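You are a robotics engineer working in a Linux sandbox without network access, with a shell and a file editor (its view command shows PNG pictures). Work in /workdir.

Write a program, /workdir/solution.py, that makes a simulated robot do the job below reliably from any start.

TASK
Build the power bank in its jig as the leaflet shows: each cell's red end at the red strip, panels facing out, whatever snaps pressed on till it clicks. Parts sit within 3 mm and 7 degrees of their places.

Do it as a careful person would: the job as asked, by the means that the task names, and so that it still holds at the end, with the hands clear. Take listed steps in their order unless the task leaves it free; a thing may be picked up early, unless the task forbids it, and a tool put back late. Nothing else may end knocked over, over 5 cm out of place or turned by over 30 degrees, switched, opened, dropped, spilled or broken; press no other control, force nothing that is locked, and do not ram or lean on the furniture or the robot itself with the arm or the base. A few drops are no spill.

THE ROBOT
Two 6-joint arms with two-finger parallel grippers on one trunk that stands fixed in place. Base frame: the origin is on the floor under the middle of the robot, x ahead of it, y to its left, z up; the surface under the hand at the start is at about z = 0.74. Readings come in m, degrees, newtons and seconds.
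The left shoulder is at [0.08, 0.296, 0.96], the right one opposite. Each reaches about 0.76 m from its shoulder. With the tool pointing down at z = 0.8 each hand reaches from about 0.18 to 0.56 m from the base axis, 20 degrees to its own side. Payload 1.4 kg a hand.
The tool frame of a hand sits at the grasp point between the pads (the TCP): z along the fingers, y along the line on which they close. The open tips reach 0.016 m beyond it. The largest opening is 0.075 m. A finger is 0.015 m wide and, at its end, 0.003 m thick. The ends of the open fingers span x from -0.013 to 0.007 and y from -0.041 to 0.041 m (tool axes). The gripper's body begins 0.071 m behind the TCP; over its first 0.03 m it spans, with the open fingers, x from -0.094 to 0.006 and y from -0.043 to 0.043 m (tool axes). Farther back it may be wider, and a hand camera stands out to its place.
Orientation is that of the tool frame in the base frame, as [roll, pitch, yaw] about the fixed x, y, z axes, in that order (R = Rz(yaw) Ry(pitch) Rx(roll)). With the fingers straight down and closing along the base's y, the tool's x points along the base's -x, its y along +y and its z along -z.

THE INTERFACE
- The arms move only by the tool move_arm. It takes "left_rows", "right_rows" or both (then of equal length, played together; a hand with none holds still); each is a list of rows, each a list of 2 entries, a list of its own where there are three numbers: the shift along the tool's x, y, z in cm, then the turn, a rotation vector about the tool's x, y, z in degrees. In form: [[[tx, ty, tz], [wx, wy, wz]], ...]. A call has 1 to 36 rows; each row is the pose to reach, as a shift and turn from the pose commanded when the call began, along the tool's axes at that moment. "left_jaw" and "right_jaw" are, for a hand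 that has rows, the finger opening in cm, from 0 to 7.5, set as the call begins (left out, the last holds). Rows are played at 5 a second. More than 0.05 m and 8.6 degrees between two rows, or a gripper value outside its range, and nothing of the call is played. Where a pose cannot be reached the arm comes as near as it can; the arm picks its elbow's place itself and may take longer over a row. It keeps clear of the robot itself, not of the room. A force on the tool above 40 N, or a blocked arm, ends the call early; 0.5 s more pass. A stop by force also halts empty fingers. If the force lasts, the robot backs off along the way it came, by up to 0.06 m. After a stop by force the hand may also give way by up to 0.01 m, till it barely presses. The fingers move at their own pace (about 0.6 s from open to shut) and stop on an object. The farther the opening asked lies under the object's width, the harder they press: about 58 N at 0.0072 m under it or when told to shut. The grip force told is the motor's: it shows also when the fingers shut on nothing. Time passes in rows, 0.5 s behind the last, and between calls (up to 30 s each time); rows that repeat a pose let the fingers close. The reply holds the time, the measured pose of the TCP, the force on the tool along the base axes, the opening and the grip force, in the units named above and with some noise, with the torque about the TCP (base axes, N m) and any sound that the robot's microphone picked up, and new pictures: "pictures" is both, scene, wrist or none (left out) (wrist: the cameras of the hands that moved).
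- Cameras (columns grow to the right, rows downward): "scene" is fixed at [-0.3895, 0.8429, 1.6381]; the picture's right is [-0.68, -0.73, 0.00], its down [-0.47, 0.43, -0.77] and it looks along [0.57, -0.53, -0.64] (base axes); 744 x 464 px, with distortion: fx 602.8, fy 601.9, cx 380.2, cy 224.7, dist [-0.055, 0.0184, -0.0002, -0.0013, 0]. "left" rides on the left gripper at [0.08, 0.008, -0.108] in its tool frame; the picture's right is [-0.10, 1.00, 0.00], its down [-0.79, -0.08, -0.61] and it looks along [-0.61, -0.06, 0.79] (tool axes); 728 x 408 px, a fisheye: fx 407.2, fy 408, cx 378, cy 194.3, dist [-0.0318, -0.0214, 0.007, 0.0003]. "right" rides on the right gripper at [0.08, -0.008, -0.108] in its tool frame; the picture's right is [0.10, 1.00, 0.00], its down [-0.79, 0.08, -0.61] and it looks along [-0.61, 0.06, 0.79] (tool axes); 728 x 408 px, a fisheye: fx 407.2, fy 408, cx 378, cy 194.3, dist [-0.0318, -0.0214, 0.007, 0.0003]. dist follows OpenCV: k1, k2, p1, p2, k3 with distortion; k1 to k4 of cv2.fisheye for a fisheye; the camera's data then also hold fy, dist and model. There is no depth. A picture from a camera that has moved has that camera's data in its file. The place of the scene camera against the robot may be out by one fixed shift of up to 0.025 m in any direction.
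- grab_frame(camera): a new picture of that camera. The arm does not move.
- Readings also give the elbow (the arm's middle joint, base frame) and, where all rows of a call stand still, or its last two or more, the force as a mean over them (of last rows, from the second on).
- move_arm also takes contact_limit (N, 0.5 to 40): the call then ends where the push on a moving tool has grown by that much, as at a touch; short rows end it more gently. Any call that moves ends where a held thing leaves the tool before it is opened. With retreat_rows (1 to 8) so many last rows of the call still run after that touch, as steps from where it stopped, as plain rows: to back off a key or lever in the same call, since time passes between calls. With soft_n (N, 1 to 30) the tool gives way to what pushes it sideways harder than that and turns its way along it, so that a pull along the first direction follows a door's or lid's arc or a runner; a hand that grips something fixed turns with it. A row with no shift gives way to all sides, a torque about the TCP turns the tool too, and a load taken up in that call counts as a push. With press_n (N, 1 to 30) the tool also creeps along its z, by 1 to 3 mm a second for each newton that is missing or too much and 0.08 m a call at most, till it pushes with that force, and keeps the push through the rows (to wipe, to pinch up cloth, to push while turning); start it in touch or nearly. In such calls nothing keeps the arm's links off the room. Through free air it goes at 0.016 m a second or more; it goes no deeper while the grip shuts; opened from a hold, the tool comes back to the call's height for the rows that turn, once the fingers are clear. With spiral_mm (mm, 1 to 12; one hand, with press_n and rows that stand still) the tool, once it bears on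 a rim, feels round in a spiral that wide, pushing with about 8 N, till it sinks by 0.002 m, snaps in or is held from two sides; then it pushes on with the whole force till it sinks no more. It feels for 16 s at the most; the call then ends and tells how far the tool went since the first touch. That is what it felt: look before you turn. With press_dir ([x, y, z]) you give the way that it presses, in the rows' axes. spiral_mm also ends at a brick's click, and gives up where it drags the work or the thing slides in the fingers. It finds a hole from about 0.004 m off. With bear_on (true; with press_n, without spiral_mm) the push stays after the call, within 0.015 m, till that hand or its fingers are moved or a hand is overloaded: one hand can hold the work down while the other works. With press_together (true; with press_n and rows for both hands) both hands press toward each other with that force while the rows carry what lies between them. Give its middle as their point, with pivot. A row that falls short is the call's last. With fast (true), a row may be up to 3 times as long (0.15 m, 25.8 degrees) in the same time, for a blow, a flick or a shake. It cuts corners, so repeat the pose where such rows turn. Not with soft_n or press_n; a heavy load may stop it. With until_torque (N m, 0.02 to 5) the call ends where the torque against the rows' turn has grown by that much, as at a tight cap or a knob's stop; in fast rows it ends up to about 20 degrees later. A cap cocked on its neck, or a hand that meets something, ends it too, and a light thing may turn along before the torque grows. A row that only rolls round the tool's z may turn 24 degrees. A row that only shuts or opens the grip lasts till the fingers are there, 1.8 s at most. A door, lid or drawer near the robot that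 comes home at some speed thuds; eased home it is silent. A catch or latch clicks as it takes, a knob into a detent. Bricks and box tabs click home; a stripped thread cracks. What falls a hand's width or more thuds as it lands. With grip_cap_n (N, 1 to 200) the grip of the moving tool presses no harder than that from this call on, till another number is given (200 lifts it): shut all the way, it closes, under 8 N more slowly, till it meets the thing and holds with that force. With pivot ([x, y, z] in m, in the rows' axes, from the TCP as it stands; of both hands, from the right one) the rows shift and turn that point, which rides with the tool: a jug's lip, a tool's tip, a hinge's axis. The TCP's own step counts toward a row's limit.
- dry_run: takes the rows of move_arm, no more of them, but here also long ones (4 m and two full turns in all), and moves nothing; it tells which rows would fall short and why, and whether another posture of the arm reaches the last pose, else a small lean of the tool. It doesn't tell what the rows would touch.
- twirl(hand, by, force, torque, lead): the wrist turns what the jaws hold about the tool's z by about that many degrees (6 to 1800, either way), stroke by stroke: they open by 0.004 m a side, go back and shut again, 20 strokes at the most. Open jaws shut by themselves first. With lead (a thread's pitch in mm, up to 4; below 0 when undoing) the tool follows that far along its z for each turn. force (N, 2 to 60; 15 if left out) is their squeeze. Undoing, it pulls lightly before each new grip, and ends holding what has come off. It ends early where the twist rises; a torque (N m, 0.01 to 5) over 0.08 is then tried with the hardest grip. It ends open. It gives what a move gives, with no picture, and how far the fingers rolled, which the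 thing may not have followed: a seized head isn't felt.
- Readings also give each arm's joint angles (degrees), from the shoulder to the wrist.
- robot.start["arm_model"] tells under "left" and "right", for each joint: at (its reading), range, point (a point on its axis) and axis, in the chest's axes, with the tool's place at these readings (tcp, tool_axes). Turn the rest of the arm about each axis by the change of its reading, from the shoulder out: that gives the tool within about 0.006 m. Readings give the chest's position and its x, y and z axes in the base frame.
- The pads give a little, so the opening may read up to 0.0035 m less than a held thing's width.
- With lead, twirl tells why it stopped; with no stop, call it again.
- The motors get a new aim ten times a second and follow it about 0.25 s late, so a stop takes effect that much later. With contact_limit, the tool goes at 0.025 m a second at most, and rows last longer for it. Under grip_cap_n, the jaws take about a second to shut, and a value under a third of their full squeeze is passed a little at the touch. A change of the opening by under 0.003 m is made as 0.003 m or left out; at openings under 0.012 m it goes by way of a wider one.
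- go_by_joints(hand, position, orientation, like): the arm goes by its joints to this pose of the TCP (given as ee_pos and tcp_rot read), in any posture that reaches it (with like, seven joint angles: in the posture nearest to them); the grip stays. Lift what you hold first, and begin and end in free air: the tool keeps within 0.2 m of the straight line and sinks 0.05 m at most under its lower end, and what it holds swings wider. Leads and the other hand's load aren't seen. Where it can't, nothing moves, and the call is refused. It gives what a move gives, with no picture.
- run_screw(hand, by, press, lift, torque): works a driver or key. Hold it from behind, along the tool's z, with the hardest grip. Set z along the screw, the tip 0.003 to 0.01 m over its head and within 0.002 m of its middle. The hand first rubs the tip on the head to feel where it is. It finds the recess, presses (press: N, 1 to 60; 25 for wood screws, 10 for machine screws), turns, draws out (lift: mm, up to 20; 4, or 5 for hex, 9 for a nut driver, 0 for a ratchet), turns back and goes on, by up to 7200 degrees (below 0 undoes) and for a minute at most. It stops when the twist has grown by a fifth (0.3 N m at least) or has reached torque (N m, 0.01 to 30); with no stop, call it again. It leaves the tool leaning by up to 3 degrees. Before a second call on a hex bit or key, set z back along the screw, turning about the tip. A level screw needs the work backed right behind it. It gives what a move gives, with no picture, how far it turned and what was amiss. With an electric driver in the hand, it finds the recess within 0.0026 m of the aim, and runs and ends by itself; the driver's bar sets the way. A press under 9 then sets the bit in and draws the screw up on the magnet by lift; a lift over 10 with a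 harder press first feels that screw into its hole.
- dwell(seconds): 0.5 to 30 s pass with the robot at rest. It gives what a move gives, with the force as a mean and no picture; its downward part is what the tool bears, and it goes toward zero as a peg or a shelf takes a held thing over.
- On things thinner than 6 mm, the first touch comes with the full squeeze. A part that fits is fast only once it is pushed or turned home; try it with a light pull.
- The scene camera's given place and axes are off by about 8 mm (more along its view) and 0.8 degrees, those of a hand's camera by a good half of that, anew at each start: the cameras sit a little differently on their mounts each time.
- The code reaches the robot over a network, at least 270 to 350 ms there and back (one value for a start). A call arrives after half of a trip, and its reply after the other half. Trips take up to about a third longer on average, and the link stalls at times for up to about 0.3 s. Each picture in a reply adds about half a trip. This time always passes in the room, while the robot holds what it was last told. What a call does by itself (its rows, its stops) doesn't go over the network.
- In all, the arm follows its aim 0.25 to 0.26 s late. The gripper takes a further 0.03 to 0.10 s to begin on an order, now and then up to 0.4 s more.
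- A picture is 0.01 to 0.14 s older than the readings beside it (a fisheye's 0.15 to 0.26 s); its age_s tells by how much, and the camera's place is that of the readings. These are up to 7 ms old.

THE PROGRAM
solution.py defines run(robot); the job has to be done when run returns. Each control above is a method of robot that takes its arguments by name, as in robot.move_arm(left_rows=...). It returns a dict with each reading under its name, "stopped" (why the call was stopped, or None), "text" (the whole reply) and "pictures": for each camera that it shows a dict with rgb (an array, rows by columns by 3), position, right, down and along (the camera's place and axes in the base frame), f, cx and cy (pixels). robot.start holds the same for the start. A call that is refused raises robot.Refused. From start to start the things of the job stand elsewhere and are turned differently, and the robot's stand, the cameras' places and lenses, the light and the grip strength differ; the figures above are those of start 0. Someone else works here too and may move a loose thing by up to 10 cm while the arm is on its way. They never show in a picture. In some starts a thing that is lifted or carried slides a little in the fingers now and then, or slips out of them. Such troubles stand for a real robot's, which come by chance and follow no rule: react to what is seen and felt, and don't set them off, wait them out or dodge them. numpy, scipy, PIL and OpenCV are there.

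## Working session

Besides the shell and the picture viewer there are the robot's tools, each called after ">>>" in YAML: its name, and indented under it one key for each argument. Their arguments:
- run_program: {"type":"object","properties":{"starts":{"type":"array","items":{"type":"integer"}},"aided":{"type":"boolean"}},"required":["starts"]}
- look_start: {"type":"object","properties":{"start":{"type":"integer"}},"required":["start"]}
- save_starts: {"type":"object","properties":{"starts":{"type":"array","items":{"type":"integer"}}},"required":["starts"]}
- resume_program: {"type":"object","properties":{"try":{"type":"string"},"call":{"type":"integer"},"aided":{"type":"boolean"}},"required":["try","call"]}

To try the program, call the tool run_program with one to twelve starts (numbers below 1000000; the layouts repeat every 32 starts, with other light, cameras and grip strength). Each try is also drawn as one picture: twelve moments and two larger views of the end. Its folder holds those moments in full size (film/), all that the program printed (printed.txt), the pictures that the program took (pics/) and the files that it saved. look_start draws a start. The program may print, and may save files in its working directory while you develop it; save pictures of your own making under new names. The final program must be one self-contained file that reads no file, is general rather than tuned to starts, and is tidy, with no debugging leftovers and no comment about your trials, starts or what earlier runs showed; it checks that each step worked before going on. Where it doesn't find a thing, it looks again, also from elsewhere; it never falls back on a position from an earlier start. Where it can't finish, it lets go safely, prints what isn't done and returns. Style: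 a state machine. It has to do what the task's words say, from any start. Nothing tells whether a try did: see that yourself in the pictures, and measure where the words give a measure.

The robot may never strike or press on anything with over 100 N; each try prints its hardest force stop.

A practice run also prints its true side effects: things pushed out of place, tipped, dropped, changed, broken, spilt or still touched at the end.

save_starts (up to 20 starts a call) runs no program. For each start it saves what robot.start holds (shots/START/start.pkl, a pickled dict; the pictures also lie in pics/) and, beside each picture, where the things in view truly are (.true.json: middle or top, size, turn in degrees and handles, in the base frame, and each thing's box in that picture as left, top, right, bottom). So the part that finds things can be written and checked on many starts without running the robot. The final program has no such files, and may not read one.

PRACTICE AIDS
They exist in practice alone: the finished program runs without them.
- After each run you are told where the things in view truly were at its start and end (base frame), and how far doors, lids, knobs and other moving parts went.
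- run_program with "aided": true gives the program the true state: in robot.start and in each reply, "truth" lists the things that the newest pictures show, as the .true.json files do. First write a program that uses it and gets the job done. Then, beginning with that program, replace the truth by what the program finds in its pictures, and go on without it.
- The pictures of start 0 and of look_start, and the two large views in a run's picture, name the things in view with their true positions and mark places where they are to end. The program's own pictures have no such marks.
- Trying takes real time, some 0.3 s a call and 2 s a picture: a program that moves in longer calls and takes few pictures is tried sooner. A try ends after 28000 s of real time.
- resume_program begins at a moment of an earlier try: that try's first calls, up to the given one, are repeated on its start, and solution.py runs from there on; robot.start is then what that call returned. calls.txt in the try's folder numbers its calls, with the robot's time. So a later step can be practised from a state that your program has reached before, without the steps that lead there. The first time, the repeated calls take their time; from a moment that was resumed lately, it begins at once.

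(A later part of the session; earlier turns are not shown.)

```bash
cd /workdir && cp -r src src_026 && wc -l src/*.py && cat src/m_job.py
```

```text
    98 src/a_geom.py
   319 src/b_vision.py
    71 src/c_hand.py
   124 src/d_models.py
    65 src/e_kinematics.py
   179 src/f_arm.py
   193 src/g_parts.py
   149 src/h_find.py
   285 src/i_scene.py
   254 src/j_plan.py
   144 src/k_rig.py
   522 src/m_job.py
  2403 total


# ---------------------------------------------------------------- the job

# Where each hand looks from: x, distance from the middle line, z, turn outward, lean, opening.
LOOKOUTS = [(0.27, 0.39, 0.97, 24, -5, WIDE), (0.24, 0.26, 0.95, -10, -20, 0.045), (0.36, 0.18, 0.97, -10, -3, 0),
            (0.44, 0.18, 0.93, -3, 25, 0), (0.40, 0.50, 0.95, -20, 8, 0)]
SEARCH_GRID = [np.array([x, y, TABLE_Z]) for x in (0.27, 0.44, 0.61) for y in np.arange(-0.54, 0.64, 0.195)]
MOST_SETBACKS = 10          # in any one step
LOAD = 2.2                  # newtons with which a part bears on a ledge
SOFTNESS = 7.5 * MM         # how far the hand gives way sideways to a newton
IN_PADS = np.array([1, 0, 1, 0, 1, 0])      # the motions that flat pads leave to a part
GRASP_DOUBT = spread([1.8, 0.2, 1.3], [0.3, 1.5, 0.25])
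SLIDE_DOUBT = spread([5, 0.2, 5], [0.3, 10, 0.25])


def lookout(arm, x, y, z, yaw, pitch):
    return pose(pointing(yaw * arm.side, pitch), (x, y * arm.side, z))


def parking(arm):
    return lookout(arm, 0.22, 0.52, 0.97, 35, 0)


def hover(T, height):
    """A pose from which the hand comes straight down on T, or along its fingers where it leans sideways."""
    return shift(*unit(Z - T[2, 1] * T[:3, 1]) * height) @ T


@dataclass(eq=False)
class Step:
    """The building in of one part."""

    kind: Kind
    seat: np.ndarray
    part: Body = None           # once it has been let go in the seat
    done: bool = False          # whether it has been seen in place or, if it snaps, heard to click
    doubt: float = 1.0          # how likely it is to need a press
    taps: int = 0
    setbacks: float = 0.0


class Job:
    """The state machine: each state is a method that gives the next one."""

    def __init__(self, robot):
        self.rig, self.kinds = Rig(robot), kinds_in_order()
        self.scene = Scene(self.rig.arms)
        self.steps = [Step(kind, seat) for kind in self.kinds.values() for seat in kind.seats]
        self.step = self.steps[0]
        self.active = self.part = self.carry = self.last_seen = None
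        self.frame = self.goal = self.taken = None
        self.rounds, self.snaps, self.pops, self.glances = 0, 0, 0, []

    def run(self, state):
        while state:
            try:
                state = state()
            except Halted:
                state = self.setback(self.recover)

    # ------------------------------------------------------------ helpers

    @property
    def kind(self):
        return self.step.kind

    @property
    def arm(self):
        return self.carry.arm

    @property
    def floor(self):
        """The height above which the hands may move freely."""
        held = [arm.holding for arm in self.rig.arms]
        tops = [apply(body.pose, body.shape.corners)[:, 2].max() for body in self.scene.bodies() if body not in held]
        return max(tops + [TABLE_Z + 45 * MM]) + 15 * MM

    @property
    def clicked(self):
        """Whether something has snapped since the part was taken or touched."""
        return self.rig.snaps > self.snaps

    @property
    def unsnapped(self):
        """How many of the placed parts still have to snap."""
        return sum(bool(step.part and step.kind.guides.snap) for step in self.steps) - self.rig.snaps

    @property
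    def pressable(self):
        """The steps with a placed part that snaps and is not under the lid."""
        lid = [step.kind.name for step in self.steps].index("lid")
        return [step for step in self.steps[lid if self.steps[lid].part else 0:] if step.part and step.kind.guides.snap]

    def setback(self, state, weight=1.0):
        """Goes on with that state, unless too much has gone wrong in this step."""
        self.step.setbacks += weight
        if self.step.setbacks <= MOST_SETBACKS:
            return state
        return self.give_up if self.step.setbacks <= MOST_SETBACKS + 3 else self.report

    def planner(self, part):
        return Planner(self.scene, part, self.step.seat)

    def shun(self):
        """Makes the present grasp less likely to be chosen again."""
        self.part.shunned.append((self.arm, self.carry.index))

    def lose(self):
        """Forgets a part that is not where it was thought to be."""
        self.last_seen = self.part.place
        self.scene.parts.remove(self.part)
        self.part = None
        return self.setback(self.search)

    def travel(self, arm, T, jaw=None, margin=0.0):
        """Takes one hand to T, over all things, while the other keeps out of its way."""
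        if self.active not in (None, arm):
            self.park()
        self.active, arm.bias, arm.jaw = arm, np.zeros(3), jaw or arm.opening
        T = shift(*off_plate(hand_points(T, arm.jaw))) @ T
        if arm.adrift:
            self.rig.play(arm, self.rig.line(arm, arm.pose_at(self.rig.raised(arm, arm.aim, self.floor)), 0.01))
            with suppress(Halted):
                self.rig.jump(arm, arm.aim)
        self.rig.play(arm, self.rig.route(arm, T, self.floor + margin), jaw)

    def view_from(self, arm, T, jaw=None):
        self.travel(arm, T, jaw)
        return self.rig.look(arm)

    def park(self):
        if self.active:
            self.travel(self.active, parking(self.active), margin=0.03)
        self.active = None

    def look_at(self, point, distance=0.11):
        """A picture of that point, if a hand can get there."""
        arm, T = vantage(self.scene, self.rig.arms, point, distance)
        with suppress(Halted):
            if arm:
                view = self.view_from(arm, T, WIDE)
                self.scene.sight_fixtures(view)
                return view

    def housing_in(self, view):
        """The housing's pose as a picture shows it, or else as it is known."""
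        frame = self.scene.sight(view, self.scene.housing)
        return self.scene.housing.pose if frame is None else frame

    def gripping(self, arm):
        """Whether the fingers are as far apart as the grasp should keep them."""
        width, askew = self.kind.grasps.widths[self.carry.index], 10 * MM * abs(self.carry.pick[2, 1])
        return -2.2 * MM - 0.05 * width < arm.opening - width < 0.2 * MM + 0.05 * width + askew

    def gauge(self, view):
        """Finds how the part sits in the fingers. Since things behind it may mislead, a change has to suit
        the picture before as well; and since the hand shades the part, no shading is expected."""
        arm, shape, flat = view.arm, self.part.shape, np.zeros(3)
        self.part.pose = arm.held
        present, taken = inv(arm.grasp @ arm.mount), inv(self.taken @ arm.mount)
        others = self.scene.around(view, self.part)
        self.glances = self.glances[-1:] + [(view, others)]
        near = fit_shape(view, shape, taken, carried(GRASP_DOUBT, self.taken), flat, others)
        choices = [(present, 1.1), (between(present, near.T, 2)[0], 1.07), (near.T, 1.0)]
        if near.score < 0.5 and len(self.glances) > 1:
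            slid = fit_shape(view, shape, taken, carried(SLIDE_DOUBT, self.taken), flat, others).T
            if shape.distance(apply(inv(arm.mount @ slid), PAD_POINTS)).min() < 0:
                choices.append((slid, 0.6))
        best = np.argmax([trust * sum(0.05 + support(picture, shape, T, flat, behind) for picture, behind in self.glances)
                          for T, trust in choices])
        arm.grasp = inv(arm.mount @ choices[best][0])
        if best == 3:
            self.taken = self.taken @ from_twist(to_twist(inv(self.taken) @ arm.grasp) * IN_PADS)
        self.part.pose = arm.held

    def measure(self, view):
        """Fits the held part and the housing to one picture; gives whether the housing showed."""
        scene = self.scene
        self.gauge(view)
        frame = scene.sight(view, scene.housing)
        if frame is not None:
            self.frame = frame
        return frame is not None

    def tool_at(self, offset=(0, 0, 0, 0)):
        """The tool's pose that holds the part in its seat, moved by an offset (x, y, z, turn) in the housing's axes."""
        seat = shift(*self.goal[:3, 3] + offset[:3]) @ turn(Z, offset[3]) @ pose(self.goal[:3, :3])
        return self.frame @ seat @ self.arm.grasp

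    def landing(self):
        """By how much the held part's foot is off its seat (x, y, z, turn) in the housing's axes,
        and the heights of its two ends."""
        held, kind = inv(self.frame) @ self.arm.held, self.kind
        points = kind.foot + np.vstack([0 * Z, kind.ends * (kind.axle is None)]) @ self.goal[:3, :3]
        misses = apply(held, points) - apply(self.goal, points)
        return np.r_[misses[0], wrap(heading(held) - heading(self.goal))], misses[1:, 2]

    def touch_down(self, offset):
        """Lowers the held part lightly at an offset (x, y) from its seat, and gives its landing."""
        arm, guides = self.arm, self.kind.guides
        self.rig.hop(arm, self.tool_at(np.r_[offset, 0, 0]), guides.entry + 7 * MM, guides.ledge - 8 * MM)
        miss = self.landing()[0]
        arm.bias = arm.bias + 0.4 * self.frame[:3, :2] @ (offset - miss[:2])
        return miss

    def slide(self, offset, push=(0, 0)):
        """Pushes the held part along what it bears on, to an offset, and gives its landing."""
        foot = apply(inv(self.arm.grasp), self.kind.foot)
        self.rig.rub(self.arm, self.tool_at(offset), foot, LOAD, self.frame[:3, :2] @ push)
        return self.landing()

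    def rub_in(self):
        """Sets the part down and rubs it to and fro, edging sideways, till it drops in; gives whether it did.
        The push that it takes each way is learnt from stroke to stroke."""
        guides = self.kind.guides
        start, *targets = guides.zigzag()
        miss, heights = self.slide(self.touch_down(start) * [1, 1, 1, 0])
        ledge = heights - max(heights.mean() - guides.ledge - 3 * MM, 0)
        pushes = np.outer([1, -1], 0.5 * unit(guides.stroke))
        for count, target in enumerate(targets):
            if self.clicked or heights.max() < guides.low or (ledge - heights).min() > guides.sink:
                return np.abs(miss[:2]).max() < 6 * MM
            if np.abs(miss[:2]).max() > 7 * MM:
                break
            miss, heights = self.slide(np.r_[target, miss[2], 0], pushes[count % 2])
            pushes[count % 2] += (0.6 * (target - miss[:2]) / SOFTNESS).clip(-0.4, 0.4)
            pushes = pushes.clip(-1 - 2 * (guides.stroke > 0), 1 + 2 * (guides.stroke > 0))
        return False

    def set_on(self):
        """Sets the part down till it lands on its seat; gives whether it did."""
        return any(norm(self.touch_down(np.zeros(2))[:2]) < 0.9 * MM or self.clicked for _ in range(8))

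    def let_go(self):
        """Opens the fingers as far as there is room, and lifts them clear."""
        rig, arm = self.rig, self.active
        rig.relax(arm)
        shut = arm.opening
        jaws = shut + np.array([12, 9, 6.5, 4.8, 3.6]) * MM
        room = clearance(hand_points(np.tile(arm.pose, (len(jaws), 1, 1)), jaws), self.scene.bodies(arm.holding))
        jaw = jaws[(room >= min(room[-1] - 0.1 * MM, 1.5 * MM)).argmax()]
        for extra in 0, 3 * MM:
            rig.grip(arm, jaw + extra)
            if arm.opening > shut + 2 * MM:
                break
        arm.holding = None
        rig.play(arm, rig.line(arm, hover(arm.pose, 22 * MM), 5 * MM))

    def note_released(self, T):
        self.part.pose, self.part.cov = T, spread(2, 4)
        self.part.pin(self.arm, self.arm.q)

    def in_seat(self, view):
        """Whether a picture shows the placed part in its seat; None if it does not show the part."""
        part = self.part
        seat = self.housing_in(view) @ part.seat
        part.pose, part.cov = seat, spread([1.5, 1.5, 3], 3)
        if self.scene.examine(view, part)[0] > FAIR:
            off, ray = to_twist(inv(seat) @ part.pose), unit(apply(inv(part.pose), view.camera[:3, 3]))
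            off[:3] -= ray * np.clip(ray @ off[:3], -2.5 * MM, 2.5 * MM)
            off[3:] -= 0 if part.kind.axle is None else part.kind.axle * (part.kind.axle @ off[3:])
            return norm(off[:3]) < 2.2 * MM and norm(off[3:]) < 5 * DEG

    # ------------------------------------------------------------ states

    def overview(self):
        """Both hands look over the table; their cameras are gauged on the fingers, and all things are found."""
        rig, scene, views = self.rig, self.scene, []
        for arm in sorted(rig.arms, key=lambda arm: -abs(arm.pose[1, 3])):
            rig.jump(arm, arm.joints_for(parking(arm)))
        for arm in rig.arms:
            own = []
            for *spot, jaw in LOOKOUTS:
                rig.play(arm, rig.line(arm, shift(x=-0.01 * self.step.setbacks) @ lookout(arm, *spot), 0.035), jaw)
                own.append(rig.look(arm))
                own[-1].hidden[:] = 0
            rig.play(arm, rig.line(arm, parking(arm), 0.035))
            arm.mount = find_mount(arm.hand, [(view, view.opening) for view in own[:2]])[0]
            arm.wood = wood_colour([view.mask_fingers() for view in own])
            views += own
        scene.find_housing(views)
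        if not scene.housing:
            return self.setback(self.overview)
        scene.find_leaflet(views)
        scene.take_stock(views, self.kinds)
        return self.choose

    def choose(self):
        """Takes up the leaflet's next step; before a new kind of part, all that snaps has to have clicked."""
        waiting, pressable = [step for step in self.steps if not step.part], self.pressable
        if self.rig.pops > self.pops:
            self.pops, near = self.rig.pops, (self.scene.housing.pose @ self.step.seat)[:3, 3]
            for step in pressable:
                step.doubt = max(step.doubt, 0.9 * np.exp(-max(step.part.distance(near), 0) / 0.04))
        if pressable and not (waiting and pressable[-1].kind is waiting[0].kind):
            if self.unsnapped > 0 or any(step.doubt == 1 for step in pressable):
                self.step = max(pressable, key=lambda step: step.doubt)
                return self.tap
            for step in pressable:
                step.done, step.doubt = True, 0.01
                self.scene.merge(step.part)
        if not waiting:
            return self.finish
        self.step = waiting[0]
        return self.plan

    def plan(self):
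        """Picks the part, the hand and the grasp."""
        planners, arms = [self.planner(part) for part in self.scene.loose(self.kind)], self.rig.arms
        if not planners:
            return self.setback(self.search)
        carries = [planner.direct(planner.part.pose, arms) for planner in planners]
        if cheapest(carries).cost > DETOUR + 1:
            carries = [planner.plan(planner.part.pose, arms) for planner in planners]
        self.carry = cheapest(carries)
        self.part = planners[carries.index(self.carry)].part
        return self.inspect if np.isfinite(self.carry.cost) else self.lose()

    def search(self):
        """Looks for a part of the next kind: where one was last seen, round that place, then all over the table."""
        scene, views = self.scene, []
        centre = scene.housing.place if self.last_seen is None else np.r_[self.last_seen[:2], TABLE_Z]
        near = [centre + 0.07 * way for way in (0 * X, -X, Y, X, -Y)] if self.last_seen is not None else []
        known = len(scene.loose(self.kind))
        for point in near + sorted(SEARCH_GRID, key=lambda point: norm(point - centre)):
            view = self.look_at(point, 0.12 + 0.01 * (self.step.setbacks % 3))
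            if view:
                views = views[-2:] + [view]
                scene.find(views, self.kind)
            if len(scene.loose(self.kind)) > known:
                scene.ground(scene.parts[-1])
                break
        return self.plan

    def inspect(self):
        """Looks at the part from just above, and plans the grasp anew on what it sees."""
        part, scene = self.part, self.scene
        for _ in range(3):
            arm, planned = self.arm, self.carry.pick
            view = self.view_from(arm, hover(planned, 35 * MM + 0.25 * part.kind.size.max()), WIDE)
            scene.sight_fixtures(view)
            if not scene.reexamine(view, part):
                view = self.look_at(part.place)
                if not (view and scene.reexamine(view, part)):
                    return self.lose()
            for other in scene.parts:
                if other is not part and other.seat is None and other.distance(part.place) < 0.05:
                    scene.examine(view, other, 2)
            planner = self.planner(part)
            carry = planner.plan(part.pose, [arm])
            if carry.cost > self.carry.cost + 2:
                carry = planner.plan(part.pose, self.rig.arms)
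            if not np.isfinite(carry.cost):
                return self.setback(self.plan)
            self.carry, moved = carry, to_twist(inv(planned) @ carry.pick)
            if carry.arm is arm and norm(moved[:3]) < 0.025 and norm(moved[3:]) < 22 * DEG:
                break
        return self.take

    def take(self):
        """Comes down over the part, shuts the fingers, makes sure that they hold it, and lifts it."""
        rig, arm, part, carry = self.rig, self.arm, self.part, self.carry
        self.travel(arm, hover(carry.pick, 26 * MM), carry.opening)
        rig.settle(arm, hover(carry.pick, 14 * MM), PAD, 1 * MM, 2.5 * MM, 3, 4 * MM)
        rig.settle(arm, carry.pick, PAD, 0.8 * MM, 0.8 * MM, 5)
        miss = to_twist(inv(carry.pick) @ arm.pose)
        rig.grip(arm, 0)
        if not self.gripping(arm):
            rig.grip(arm, carry.opening)
            rig.play(arm, rig.line(arm, hover(arm.pose, 24 * MM), 5 * MM))
            self.shun()
            return self.setback(self.plan)
        arm.holding, part.anchor = part, None
        arm.grasp = self.taken = part.kind.grasps.poses[carry.index] @ from_twist(miss * IN_PADS)
        self.frame, self.goal = self.scene.housing.pose, inv(self.scene.housing.pose) @ carry.goal
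        self.rounds, self.snaps, self.glances = 0, rig.snaps, []
        rig.play(arm, rig.line(arm, hover(arm.pose, 24 * MM), 4 * MM) + [arm.joints_for(hover(arm.pose, 45 * MM))])
        self.gauge(rig.look(arm))
        return self.bring if carry.final else self.put_down

    def put_down(self):
        """Lays the part on the table, to take it another way."""
        arm = self.arm
        tool = self.carry.goal @ arm.grasp
        self.travel(arm, shift(z=14 * MM) @ tool)
        self.rig.hop(arm, tool, 11 * MM, -7 * MM)
        self.note_released(arm.held)
        self.let_go()
        return self.setback(self.plan, 0.5)

    def put_aside(self):
        """Gives up a grasp with which the part would not go in."""
        goal = self.planner(self.part).aside(self.arm) if self.kind.stands else None
        if goal is None:
            return self.bring if self.carry.final else self.put_down
        self.shun()
        self.carry.goal, self.carry.final = goal, False
        return self.put_down

    def bring(self):
        """Holds the part over its seat, and sees both in one picture."""
        arm, entry = self.arm, self.kind.guides.entry
        seen = self.measure(self.view_from(arm, self.tool_at((0, 0, entry + 14 * MM, 0))))
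        if arm.empty:
            return self.setback(self.recover)
        if not seen:
            asides = np.array([self.tool_at((x, y, entry + 30 * MM, 0)) for x, y in ((0, -0.075), (0.04, -0.075), (0, 0.06))])
            asides = asides[np.isfinite(reach_costs(arm, asides))]
            if any(self.measure(self.view_from(arm, aside)) for aside in asides) or len(asides):
                self.travel(arm, self.tool_at((0, 0, entry + 14 * MM, 0)))
        grasp = arm.grasp
        self.rig.settle(arm, self.tool_at((0, 0, entry + 6 * MM, 0)), inv(grasp)[:3, 3], 0.8 * MM, 2.5 * MM, 3)
        self.measure(self.rig.look(arm))
        return self.insert if np.abs(apply(inv(grasp) @ arm.grasp, PAD) - PAD).max() < 3 * MM else self.setback(self.bring)

    def insert(self):
        """Brings the part into its guides and works it down in them."""
        guides = self.kind.guides
        if not (self.rub_in() if guides.sink else self.set_on()):
            self.rounds += 1
            return self.release if self.clicked else self.setback(self.bring if self.rounds % 3 else self.put_aside)
        miss = self.landing()[0]
        if guides.snap == "held":
            self.rig.press(self.arm, apply(inv(self.arm.grasp), self.kind.foot), self.snaps)
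        elif miss[2] > guides.home + 1.5 * MM:
            for way in BOTH:
                miss = self.slide(miss - [0, 0, 2 * MM, 0], 0.7 * way * unit(guides.stroke))[0]
        return self.release

    def release(self):
        """Lets the part go in its seat."""
        step, part = self.step, self.part
        self.note_released(self.frame @ self.goal)
        step.part, step.doubt, step.taps, part.seat, self.last_seen = part, 1.0, 0, self.goal, None
        self.let_go()
        if not self.kind.guides.snap:
            return self.check
        if self.clicked:
            step.done, step.doubt = True, 0.2
        return self.choose

    def tap(self):
        """Presses a placed part home with the shut fingertips."""
        rig, step, known = self.rig, self.step, self.scene.housing.pose
        top = apply(known @ step.seat, step.kind.shape.bounds[1] * Z)
        arm, T, tip = fingertips_on(rig.arms, top, self.scene.bodies(step.part), self.active, step.taps)
        self.part, self.snaps, step.taps, step.doubt = step.part, rig.snaps, step.taps + 1, step.doubt / 2
        T = self.housing_in(self.view_from(arm, shift(z=20 * MM) @ T, 0)) @ inv(known) @ T
        rig.settle(arm, shift(z=7 * MM) @ T, tip, 0.8 * MM, 2.5 * MM, 3, 5 * MM)
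        rig.hop(arm, T, 4 * MM, -7 * MM)
        rig.press(arm, tip, self.snaps)
        rig.play(arm, rig.line(arm, shift(z=20 * MM) @ T, 8 * MM))
        if self.clicked or self.unsnapped <= 0:
            step.done, step.doubt = True, 0.01
            return self.choose
        return self.setback(self.choose if step.done else self.check)

    def check(self):
        """Looks whether the part lies in its seat; if it does not, or will not click, it is taken out again."""
        step, part, arm = self.step, self.part, self.active
        seated = self.in_seat(self.view_from(arm, hover(arm.pose, 28 * MM), WIDE))
        if not seated:
            view = self.look_at(part.place, 0.08)
            seated = self.in_seat(view) if view else seated
        if not self.kind.guides.snap:
            step.done = bool(seated)
        elif seated and step.taps < 2:
            return self.choose
        elif seated is not None and not np.isfinite(self.planner(part).plan(part.pose, self.rig.arms).cost):
            return self.choose
        if step.done:
            return self.choose
        step.part = part.seat = None
        return self.setback(self.plan)

    def recover(self):
        """Sorts things out after a move that ended early."""
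        arm, step = self.active, self.step
        if not self.scene.housing:
            return self.overview
        if not (arm and arm.holding):
            if step.part:
                return self.choose if step.done or self.kind.guides.snap else self.check
            if self.part and self.carry.arm:
                self.shun()
            return self.plan
        if step.part or self.clicked:
            return self.release
        self.part.pose = arm.held
        self.rig.play(arm, [arm.aim] * 4)
        if arm.empty:
            arm.holding = None
            return self.lose()
        self.rounds += 1
        return self.put_aside if self.rounds > 1 else self.bring if self.carry.final else self.put_down

    def give_up(self):
        """Lays down what the hand holds, and takes the hands away."""
        arm = self.active
        if arm and arm.holding:
            goal = None if self.step.part or self.clicked else self.planner(self.part).aside(arm)
            if goal is not None:
                self.travel(arm, shift(z=14 * MM) @ goal @ arm.grasp)
                self.rig.hop(arm, goal @ arm.grasp, 11 * MM, -7 * MM)
            self.let_go()
        return self.finish

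    def finish(self):
        self.park()
        return self.report

    def report(self):
        left = [step.kind.name for step in self.steps if not step.done]
        if self.unsnapped > 0:
            left.append(f"{self.unsnapped} placed but not snapped")
        print("Not done: " + ", ".join(left) if left else "The power bank is built.")


def run(robot):
    job = Job(robot)
    job.run(job.overview)
```

```bash
cd /workdir && cat src/k_rig.py src/g_parts.py
```

```text
# ---------------------------------------------------------------- moving the arms

PRESSES = (20, 27, 33)      # newtons, one after the other till the click


class Halted(Exception):
    """A move ended early."""


def between(A, B, count):
    """Poses along the straight way from A to B, ending with B."""
    turning = rotvec(A[:3, :3].T @ B[:3, :3])
    return [pose(A[:3, :3] @ rot(turning * s), A[:3, 3] + s * (B[:3, 3] - A[:3, 3])) for s in np.arange(1, count + 1) / count]


def strides(A, B, step):
    """How many rows the way from A to B takes."""
    twist = to_twist(inv(A) @ B)
    return int(max(norm(twist[:3]) / step, norm(twist[3:]) / (7 * DEG))) + 1


class Rig:
    """The robot's controls, in terms of paths of joint angles. It counts the snaps heard, less those that popped open."""

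    def __init__(self, robot):
        self.robot, self.arms = robot, [Arm(hand, robot.start) for hand in SIDE]
        self.snaps = self.pops = 0

    def call(self, control, **arguments):
        try:
            reply = getattr(self.robot, control)(**arguments)
        except self.robot.Refused as reason:
            raise Halted(reason) from None
        for arm in self.arms:
            arm.read(reply)
        heard = str(reply.get("heard"))
        self.snaps += heard.count("click") + heard.count("snap") - heard.count("pop")
        self.pops += heard.count("pop")
        return reply

    def jump(self, arm, q):
        """Goes by the joints; afterwards the commanded pose is known exactly."""
        T = arm.base @ chain(q)[0]
        angles = Rotation.from_matrix(T[:3, :3]).as_euler("xyz", degrees=True)
        self.call("go_by_joints", hand=arm.hand, position=T[:3, 3].tolist(), orientation=angles.tolist(),
                  like=(np.insert(q, 2, 0) / DEG).tolist())
        arm.aim, arm.adrift = q, False

    def play(self, arm, path, jaw=None, pictures="none"):
        """Moves through the joint angles of a path."""
        steps = [arm.aim]
        for q in map(within_limits, path):
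            count = max(strides(chain(steps[-1])[0], chain(q)[0], 0.04), int(np.abs(q - steps[-1]).max() / (10 * DEG)) + 1)
            steps += list(np.linspace(steps[-1], q, count + 1)[1:])
        options = {} if jaw is None else {arm.hand + "_jaw": 100 * min(max(jaw, 0.0), WIDE)}
        for first in range(1, len(steps), 36):
            origin, part = inv(chain(arm.aim)[0]), steps[first:first + 36]
            twists = [to_twist(origin @ chain(q)[0]) for q in part]
            options[arm.hand + "_rows"] = [[(t[:3] * 100).tolist(), (t[3:] / DEG).tolist()] for t in twists]
            reply = self.call("move_arm", pictures=pictures, **options)
            options, arm.aim = {}, part[-1]
            if reply["stopped"] or any("out of reach" in key for key in reply):
                arm.aim, arm.adrift = arm.q, True
                raise Halted(reply["stopped"] or "a pose is out of reach")
        return reply

    def look(self, arm):
        """The hand's picture, once the arm has come to rest."""
        for _ in range(3):
            before = arm.pose
            reply = self.play(arm, [arm.aim], pictures="wrist")
            if norm((arm.pose - before)[:3, 3]) < 1.5 * MM:
                break
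        return View(arm, reply["pictures"][arm.hand]).mask_fingers()

    def grip(self, arm, jaw):
        self.play(arm, [arm.aim], jaw)

    def relax(self, arm):
        """Takes all strain out of the arm, so that it stays where it is when it lets go."""
        self.play(arm, [arm.q])

    def line(self, arm, T, step=0.02):
        """The path straight from the commanded pose to T."""
        start = arm.pose_at(arm.aim)
        return [arm.joints_for(A) for A in between(start, T, strides(start, T, step))]

    def raised(self, arm, q, floor):
        """Joint angles at which the hand and what it holds are clear of the floor and of the robot."""
        T = arm.pose_at(q)
        points = hand_points(T, max(arm.opening, arm.jaw))
        lowest = points[:, 2].min()
        if arm.holding:
            lowest = min(lowest, apply(T @ inv(arm.grasp), arm.holding.shape.corners)[:, 2].min())
        lift = max(floor - lowest, 0) * Z
        lift += off_plate(points + lift)
        return within_limits(arm.joints_for(shift(*lift) @ T)) if lift.any() else q

    def route(self, arm, T, floor):
        """The path that rises clear of the floor, crosses over by the joints and comes down to T."""
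        end = arm.joints_for(T)
        up, over = self.raised(arm, arm.aim, floor), self.raised(arm, end, floor)
        across = np.linspace(up, over, strides(chain(up)[0], chain(over)[0], 0.03) + 1)[1:]
        down = between(arm.pose_at(over), T, strides(arm.pose_at(over), T, 0.015))
        return (self.line(arm, arm.pose_at(up)) + [self.raised(arm, q, floor) for q in across] +
                [arm.joints_for(A) for A in down])

    def settle(self, arm, T, point, across, upright, tries, step=3 * MM):
        """Goes straight to T, then makes up for friction till a point of the tool is within the given distances."""
        path = self.line(arm, shift(*arm.bias) @ T, step)
        for _ in range(tries):
            self.play(arm, path)
            miss = apply(T, point) - apply(arm.pose, point)
            arm.bias = (arm.bias + 0.8 * miss).clip(-8 * MM, 8 * MM)
            if (np.abs(miss) < [across, across, upright]).all():
                break
            path = [arm.joints_for(shift(*arm.bias) @ T)]
        return miss

    def hop(self, arm, T, top, bottom):
        """Lifts the command to a height over T, moves it across, and lowers it gently to another height."""
        start, T = arm.pose_at(arm.aim), shift(*arm.bias[:2]) @ T
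        lift = T[2, 3] + top - start[2, 3]
        poses = [shift(z=lift * s) @ start for s in (0.6, 1, 1)] if lift > 5 * MM else []
        poses += [shift(z=z) @ T for z in np.linspace(top, bottom, int((top - bottom) / (3 * MM)) + 2)]
        self.play(arm, [arm.joints_for(A) for A in poses])

    def rub(self, arm, T, point, load, push):
        """Bears with a load on a point of the tool and pushes it along to where T puts it; then the push ends."""
        q, point = arm.joints_for(T), apply(T, point)
        rest = q + arm.torques(q, -load * Z, point) / STIFFNESS
        far = rest + (arm.torques(q, push, point) + FRICTION * np.tanh((q - arm.q) / (0.3 * DEG))) / STIFFNESS
        self.play(arm, [*np.linspace(arm.aim, far, 4)[1:], far, far, rest] if push.any() else [rest, rest])

    def press(self, arm, point, snaps):
        """Presses down with a point of the tool, harder each time, till there are more snaps than that."""
        rest, point = arm.q, apply(arm.pose, point)
        with suppress(Halted):
            for force in PRESSES:
                if self.snaps <= snaps:
                    strain = arm.torques(rest, -force * Z, point) / STIFFNESS
                    self.play(arm, [rest + s * strain for s in (0.25, 0.45, 0.6, 0.75, 0.88, 1, 1, 1, 0.7, 0.4, 0.2, 0.1)])


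# ---------------------------------------------------------------- the parts, their seats and the ways to hold them

PAD_OUTLINE = np.array([(6.8, 16), (-5, 16), (-17, 2), (-26, -11)]) * MM
PAD = 11 * MM * Z
PAD_POINTS = np.array([(x, 0, z) for x in (-5, 0, 5) for z in (2, 9, 15)]) * MM
HALF_TURN = turn(Z, np.pi)
EITHER_WAY = (np.eye(4), HALF_TURN)


class Grasps:
    """Poses of the tool in a part's frame, each with the width that it grips and a cost."""

    def __init__(self):
        self.poses, self.widths, self.costs = np.zeros((0, 4, 4)), np.zeros(0), np.zeros(0)

    def add(self, T, width, cost):
        self.poses, self.widths = np.vstack([self.poses, [T]]), np.r_[self.widths, width * MM]
        self.costs = np.r_[self.costs, cost]

    def from_above(self, across, width, spots, down=-Z):
        """Grasps that close along `across`, at several leans. A spot (x, y, z, cost) is where the fingertips reach."""
        for y in (across, -across):
            for pitch in range(-35, 36, 7):
                R = np.column_stack([np.cross(y, down), y, down]) @ rot(-Y * pitch * DEG)
                corners = PAD_OUTLINE[:, :1] * R[:, 0] + PAD_OUTLINE[:, 1:] * R[:, 2]
                pad = R @ PAD
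                pad += down * ((corners @ down).max() - pad @ down)
                for *spot, cost in spots:
                    self.add(pose(R, np.array(spot) * MM - pad), width, cost + (pitch / 30) ** 2)
        return self

    def all_round(self, width, depths):
        """Grasps that close along y and come from any side. A depth (mm, cost) is how far the tips pass the middle."""
        for side in np.eye(4), HALF_TURN:
            for angle in np.arange(0, 360, 7.5) * DEG:
                for depth, cost in depths:
                    self.add(turn(Y, angle) @ side @ shift(-MM, 0, depth * MM - TIP), width, cost + np.sin(2 * angle) ** 2 / 2)
        return self


@dataclass
class Guides:
    """How a part goes into its seat; heights are over the seat, all in millimetres."""

    entry: float                # where it meets the highest rim
    ledge: float                # where it hangs when it misses
    sink: float                 # by how much it has to drop from where it first landed to count as in
    low: float                  # under which it is in, wherever it first landed
    home: float                 # where it is let go
    stroke: tuple = (0, 0)      # how far it is rubbed to and fro
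    edging: tuple = (0,)        # through which offsets it is edged meanwhile, square to the strokes
    snap: str = ""              # "held" or "tapped": whether it is first pressed on before or after it is let go

    def __post_init__(self):
        for name in "entry", "ledge", "sink", "low", "home", "stroke", "edging":
            setattr(self, name, np.array(getattr(self, name)) * MM)

    def zigzag(self):
        """The offsets at which the part is set down and at which its strokes end."""
        across = np.interp(np.arange(0, len(self.edging) - 1, 0.1), np.arange(len(self.edging)), self.edging)
        sides = np.r_[0, (-1) ** np.arange(len(across) - 1)]
        return np.outer(across, self.stroke == 0) + np.outer(sides, self.stroke)


@dataclass(eq=False)
class Kind:
    """What the parts of one kind have in common."""

    name: str
    shape: Shape
    hues: list                  # the colours to look for
    grasps: Grasps
    seats: list                 # in the housing (mm)
    guides: Guides
    rests: tuple = (np.eye(4),)  # the turns in which it may lie; the first is upright
    twins: tuple = (np.eye(4),)  # the turns that leave it as it was
    flips: tuple = ()           # the turns that leave its outline as it was, but not its marks
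    axle: np.ndarray = None     # about which it is round
    roll: int = 25              # how far the hand may lean sideways when it takes the part
    play: float = 14 * MM       # how much wider than the part the fingers best open
    levels: float = 10 * DEG    # up to which tilt it is taken to lie flat
    stands: bool = True         # whether it can be put down upright on the table

    def __post_init__(self):
        self.seats = [shift(*np.array(seat) * MM) for seat in self.seats]
        self.size = self.shape.bounds[1] - self.shape.bounds[0]
        self.foot = self.shape.bounds[0] * Z
        self.area = 0.25 * self.size.min() * self.size.max()
        self.ends = np.outer(BOTH, self.size / 2 * (X if self.size[0] >= self.size[1] else Y))

    def half_height(self, T):
        return -(self.shape.points @ T[2, :3]).min()

    def stances(self, T):
        """The poses that look like T and suit the grasps: a round part may be spun about its axle."""
        if self.axle is None:
            return [T]
        spins = T @ np.array([turn(self.axle, angle) for angle in np.arange(0, 360, 3) * DEG])
        if abs(T[2, :3] @ self.axle) > 0.9:
            return spins[:60:6]
        return [spins[(spins[:, 2, :3] @ np.roll(self.axle, 1)).argmax()]]


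def quarter_turns(axis, quarters=(1, 2, 3)):
    return [np.eye(4)] + [turn(axis, q * np.pi / 2) for q in quarters]


def strip_kind(name, colour, hue, side):
    grasps = Grasps().from_above(Y, 3.3, [(x, 0, 0.6, (x / 45) ** 2) for x in np.arange(-55, 56, 11)])
    guides = Guides(11, 8.6, 3.7, 3.6, 3, (3.5, 0), np.array([-4, 3, -2]) * side)
    return Kind(name, strip_shape(colour), [hue], grasps, [(BAY, 34.8 * side, 17.6)], guides,
                quarter_turns(X, [1]), EITHER_WAY, roll=40, stands=False)


def panel_kind(name, shape, hue, end):
    grasps = Grasps().from_above(X, 3.6, [(0, y, 1.5, (y / 15) ** 2) for y in np.arange(-14, 15, 7)])
    guides = Guides(10.8, 10.7, 6.5, 4.4, 2, (0, 2.8), np.array([0, -2.5, 2]) * end)
    return Kind(name, shape, [hue], grasps, [(103.4 * end, 0, 21.1)], guides,
                quarter_turns(Y, [1, 3]), flips=[HALF_TURN], roll=40, stands=False)


def cell_kind():
    grasps = Grasps().from_above(X, 18, [(0, y, -4, (y / 20) ** 2) for y in np.arange(-18, 19, 6)])
    grasps.from_above(Y, 65, [(0, 0, -4, 1.5)])
    guides = Guides(17.3, 14.5, 7, 10, 4.5, (0, 2.5), (0, 1), "tapped")
    return Kind("cell", cell_shape(), ["green"], grasps, [(x, 0, 18) for x in BAYS], guides, flips=[HALF_TURN], axle=Y, levels=0)


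def board_kind():
    grasps = Grasps().from_above(Y, 33.4, [(x, 0, -1.6, ((x - 9) / 6) ** 2) for x in (7, 9, 11)])
    grasps.from_above(Y, 48, [(x, 0, -6, 1.5 + (x / 10) ** 2) for x in (-6, 0, 6)])
    return Kind("circuit board", board_shape(), ["green"], grasps, [(80, 0, 18)], Guides(4.3, 4.3, 3.3, 0.6, 0, (0, 3), (2.5, -2.5, 3)),
                quarter_turns(Y, [2]), flips=[HALF_TURN], play=9 * MM)


def display_kind():
    grasps = Grasps().all_round(27, [(3.5, 0), (1, 0.4)])
    grasps.from_above(X, 14, [(0, y, -3, 0.3 + (y / 8) ** 2) for y in (-5, 0, 5)])
    return Kind("display", display_shape(), ["blue", "pale"], grasps, [(71, 0, 24.3)],
                Guides(0, 0, 0, 0, 0, snap="held"), quarter_turns(Y, [1, 3, 2]), EITHER_WAY, quarter_turns(Y, [1, 3, 2])[1:])


def bar_kind():
    spots = [(x, 0, z, (x / 40) ** 2 + cost) for x in np.arange(-60, 61, 10) for z, cost in ((-1.9, 0), (-1.2, 0.3))]
    return Kind("bar", bar_shape(), ["yellow"], Grasps().from_above(Y, 12, spots), [(BAY, 16 * s, 30.2) for s in BOTH],
                Guides(3.8, 3.8, 1.2, -2.5, 1.5, (3.5, 0), (3.2, -2.5, 3), "tapped"), twins=EITHER_WAY, roll=40)


def lid_kind():
    grasps = Grasps().from_above(Y, 14.5, [(x, 0, 6.3, (x / 22) ** 2) for x in np.arange(-30, 31, 10)])
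    return Kind("lid", lid_shape(), ["blue"], grasps, [(0, 0, LID_SEAT)], Guides(13.5, 5, 4.5, 3.5, 1.5, (3, 0), (0, 2.5, -2.5), "held"),
                flips=[HALF_TURN], roll=55)


def button_kind():
    grasps = Grasps().all_round(14.7, [(2.5, 0), (0.5, 0.4), (-1.5, 1)])
    guides = Guides(5.4, 5.4, 2, 0.8, 1.5, (0, 3), (3, -2.5, 3), "tapped")
    return Kind("button", button_shape(), ["red"], grasps, [(-78.2, 0, 43.1)], guides,
                quarter_turns(Y, [3]), [turn(Z, angle * DEG) for angle in range(0, 360, 20)], axle=Z)


def kinds_in_order():
    """The kinds of parts by name, in the order of the leaflet."""
    kinds = [strip_kind("red strip", RED, "red", 1), strip_kind("black strip", BLACK, "black", -1), cell_kind(), board_kind(),
             display_kind(), panel_kind("lamp panel", lamp_panel_shape(), "pale", -1),
             panel_kind("port panel", port_panel_shape(), "orange", 1), bar_kind(), lid_kind(), button_kind()]
    return {kind.name: kind for kind in kinds}


class Body:
    """A thing in the room; a part also has its kind and, once built in, its seat."""

    def __init__(self, shape, T, kind=None, cov=None):
        self.shape, self.pose, self.kind, self.cov = shape, T, kind, cov
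        self.seat, self.anchor, self.shunned = None, None, []

    def pin(self, arm, q):
        """Notes from where the pose was taken, so that it follows what is learnt about that arm."""
        self.anchor = arm, q, inv(arm.pose_at(q)) @ self.pose

    def constrain(self, rows, wanted, doubt):
        """Moves the pose in its likeliest way so that rows @ (small motion) comes to what is wanted."""
        gain = self.cov @ rows.T @ np.linalg.inv(rows @ self.cov @ rows.T + doubt ** 2 * np.eye(len(rows)))
        self.pose, self.cov = self.pose @ from_twist(gain @ wanted), self.cov - gain @ rows @ self.cov

    @property
    def place(self):
        return self.pose[:3, 3]

    def distance(self, points):
        return self.shape.distance(apply(inv(self.pose), points))
```

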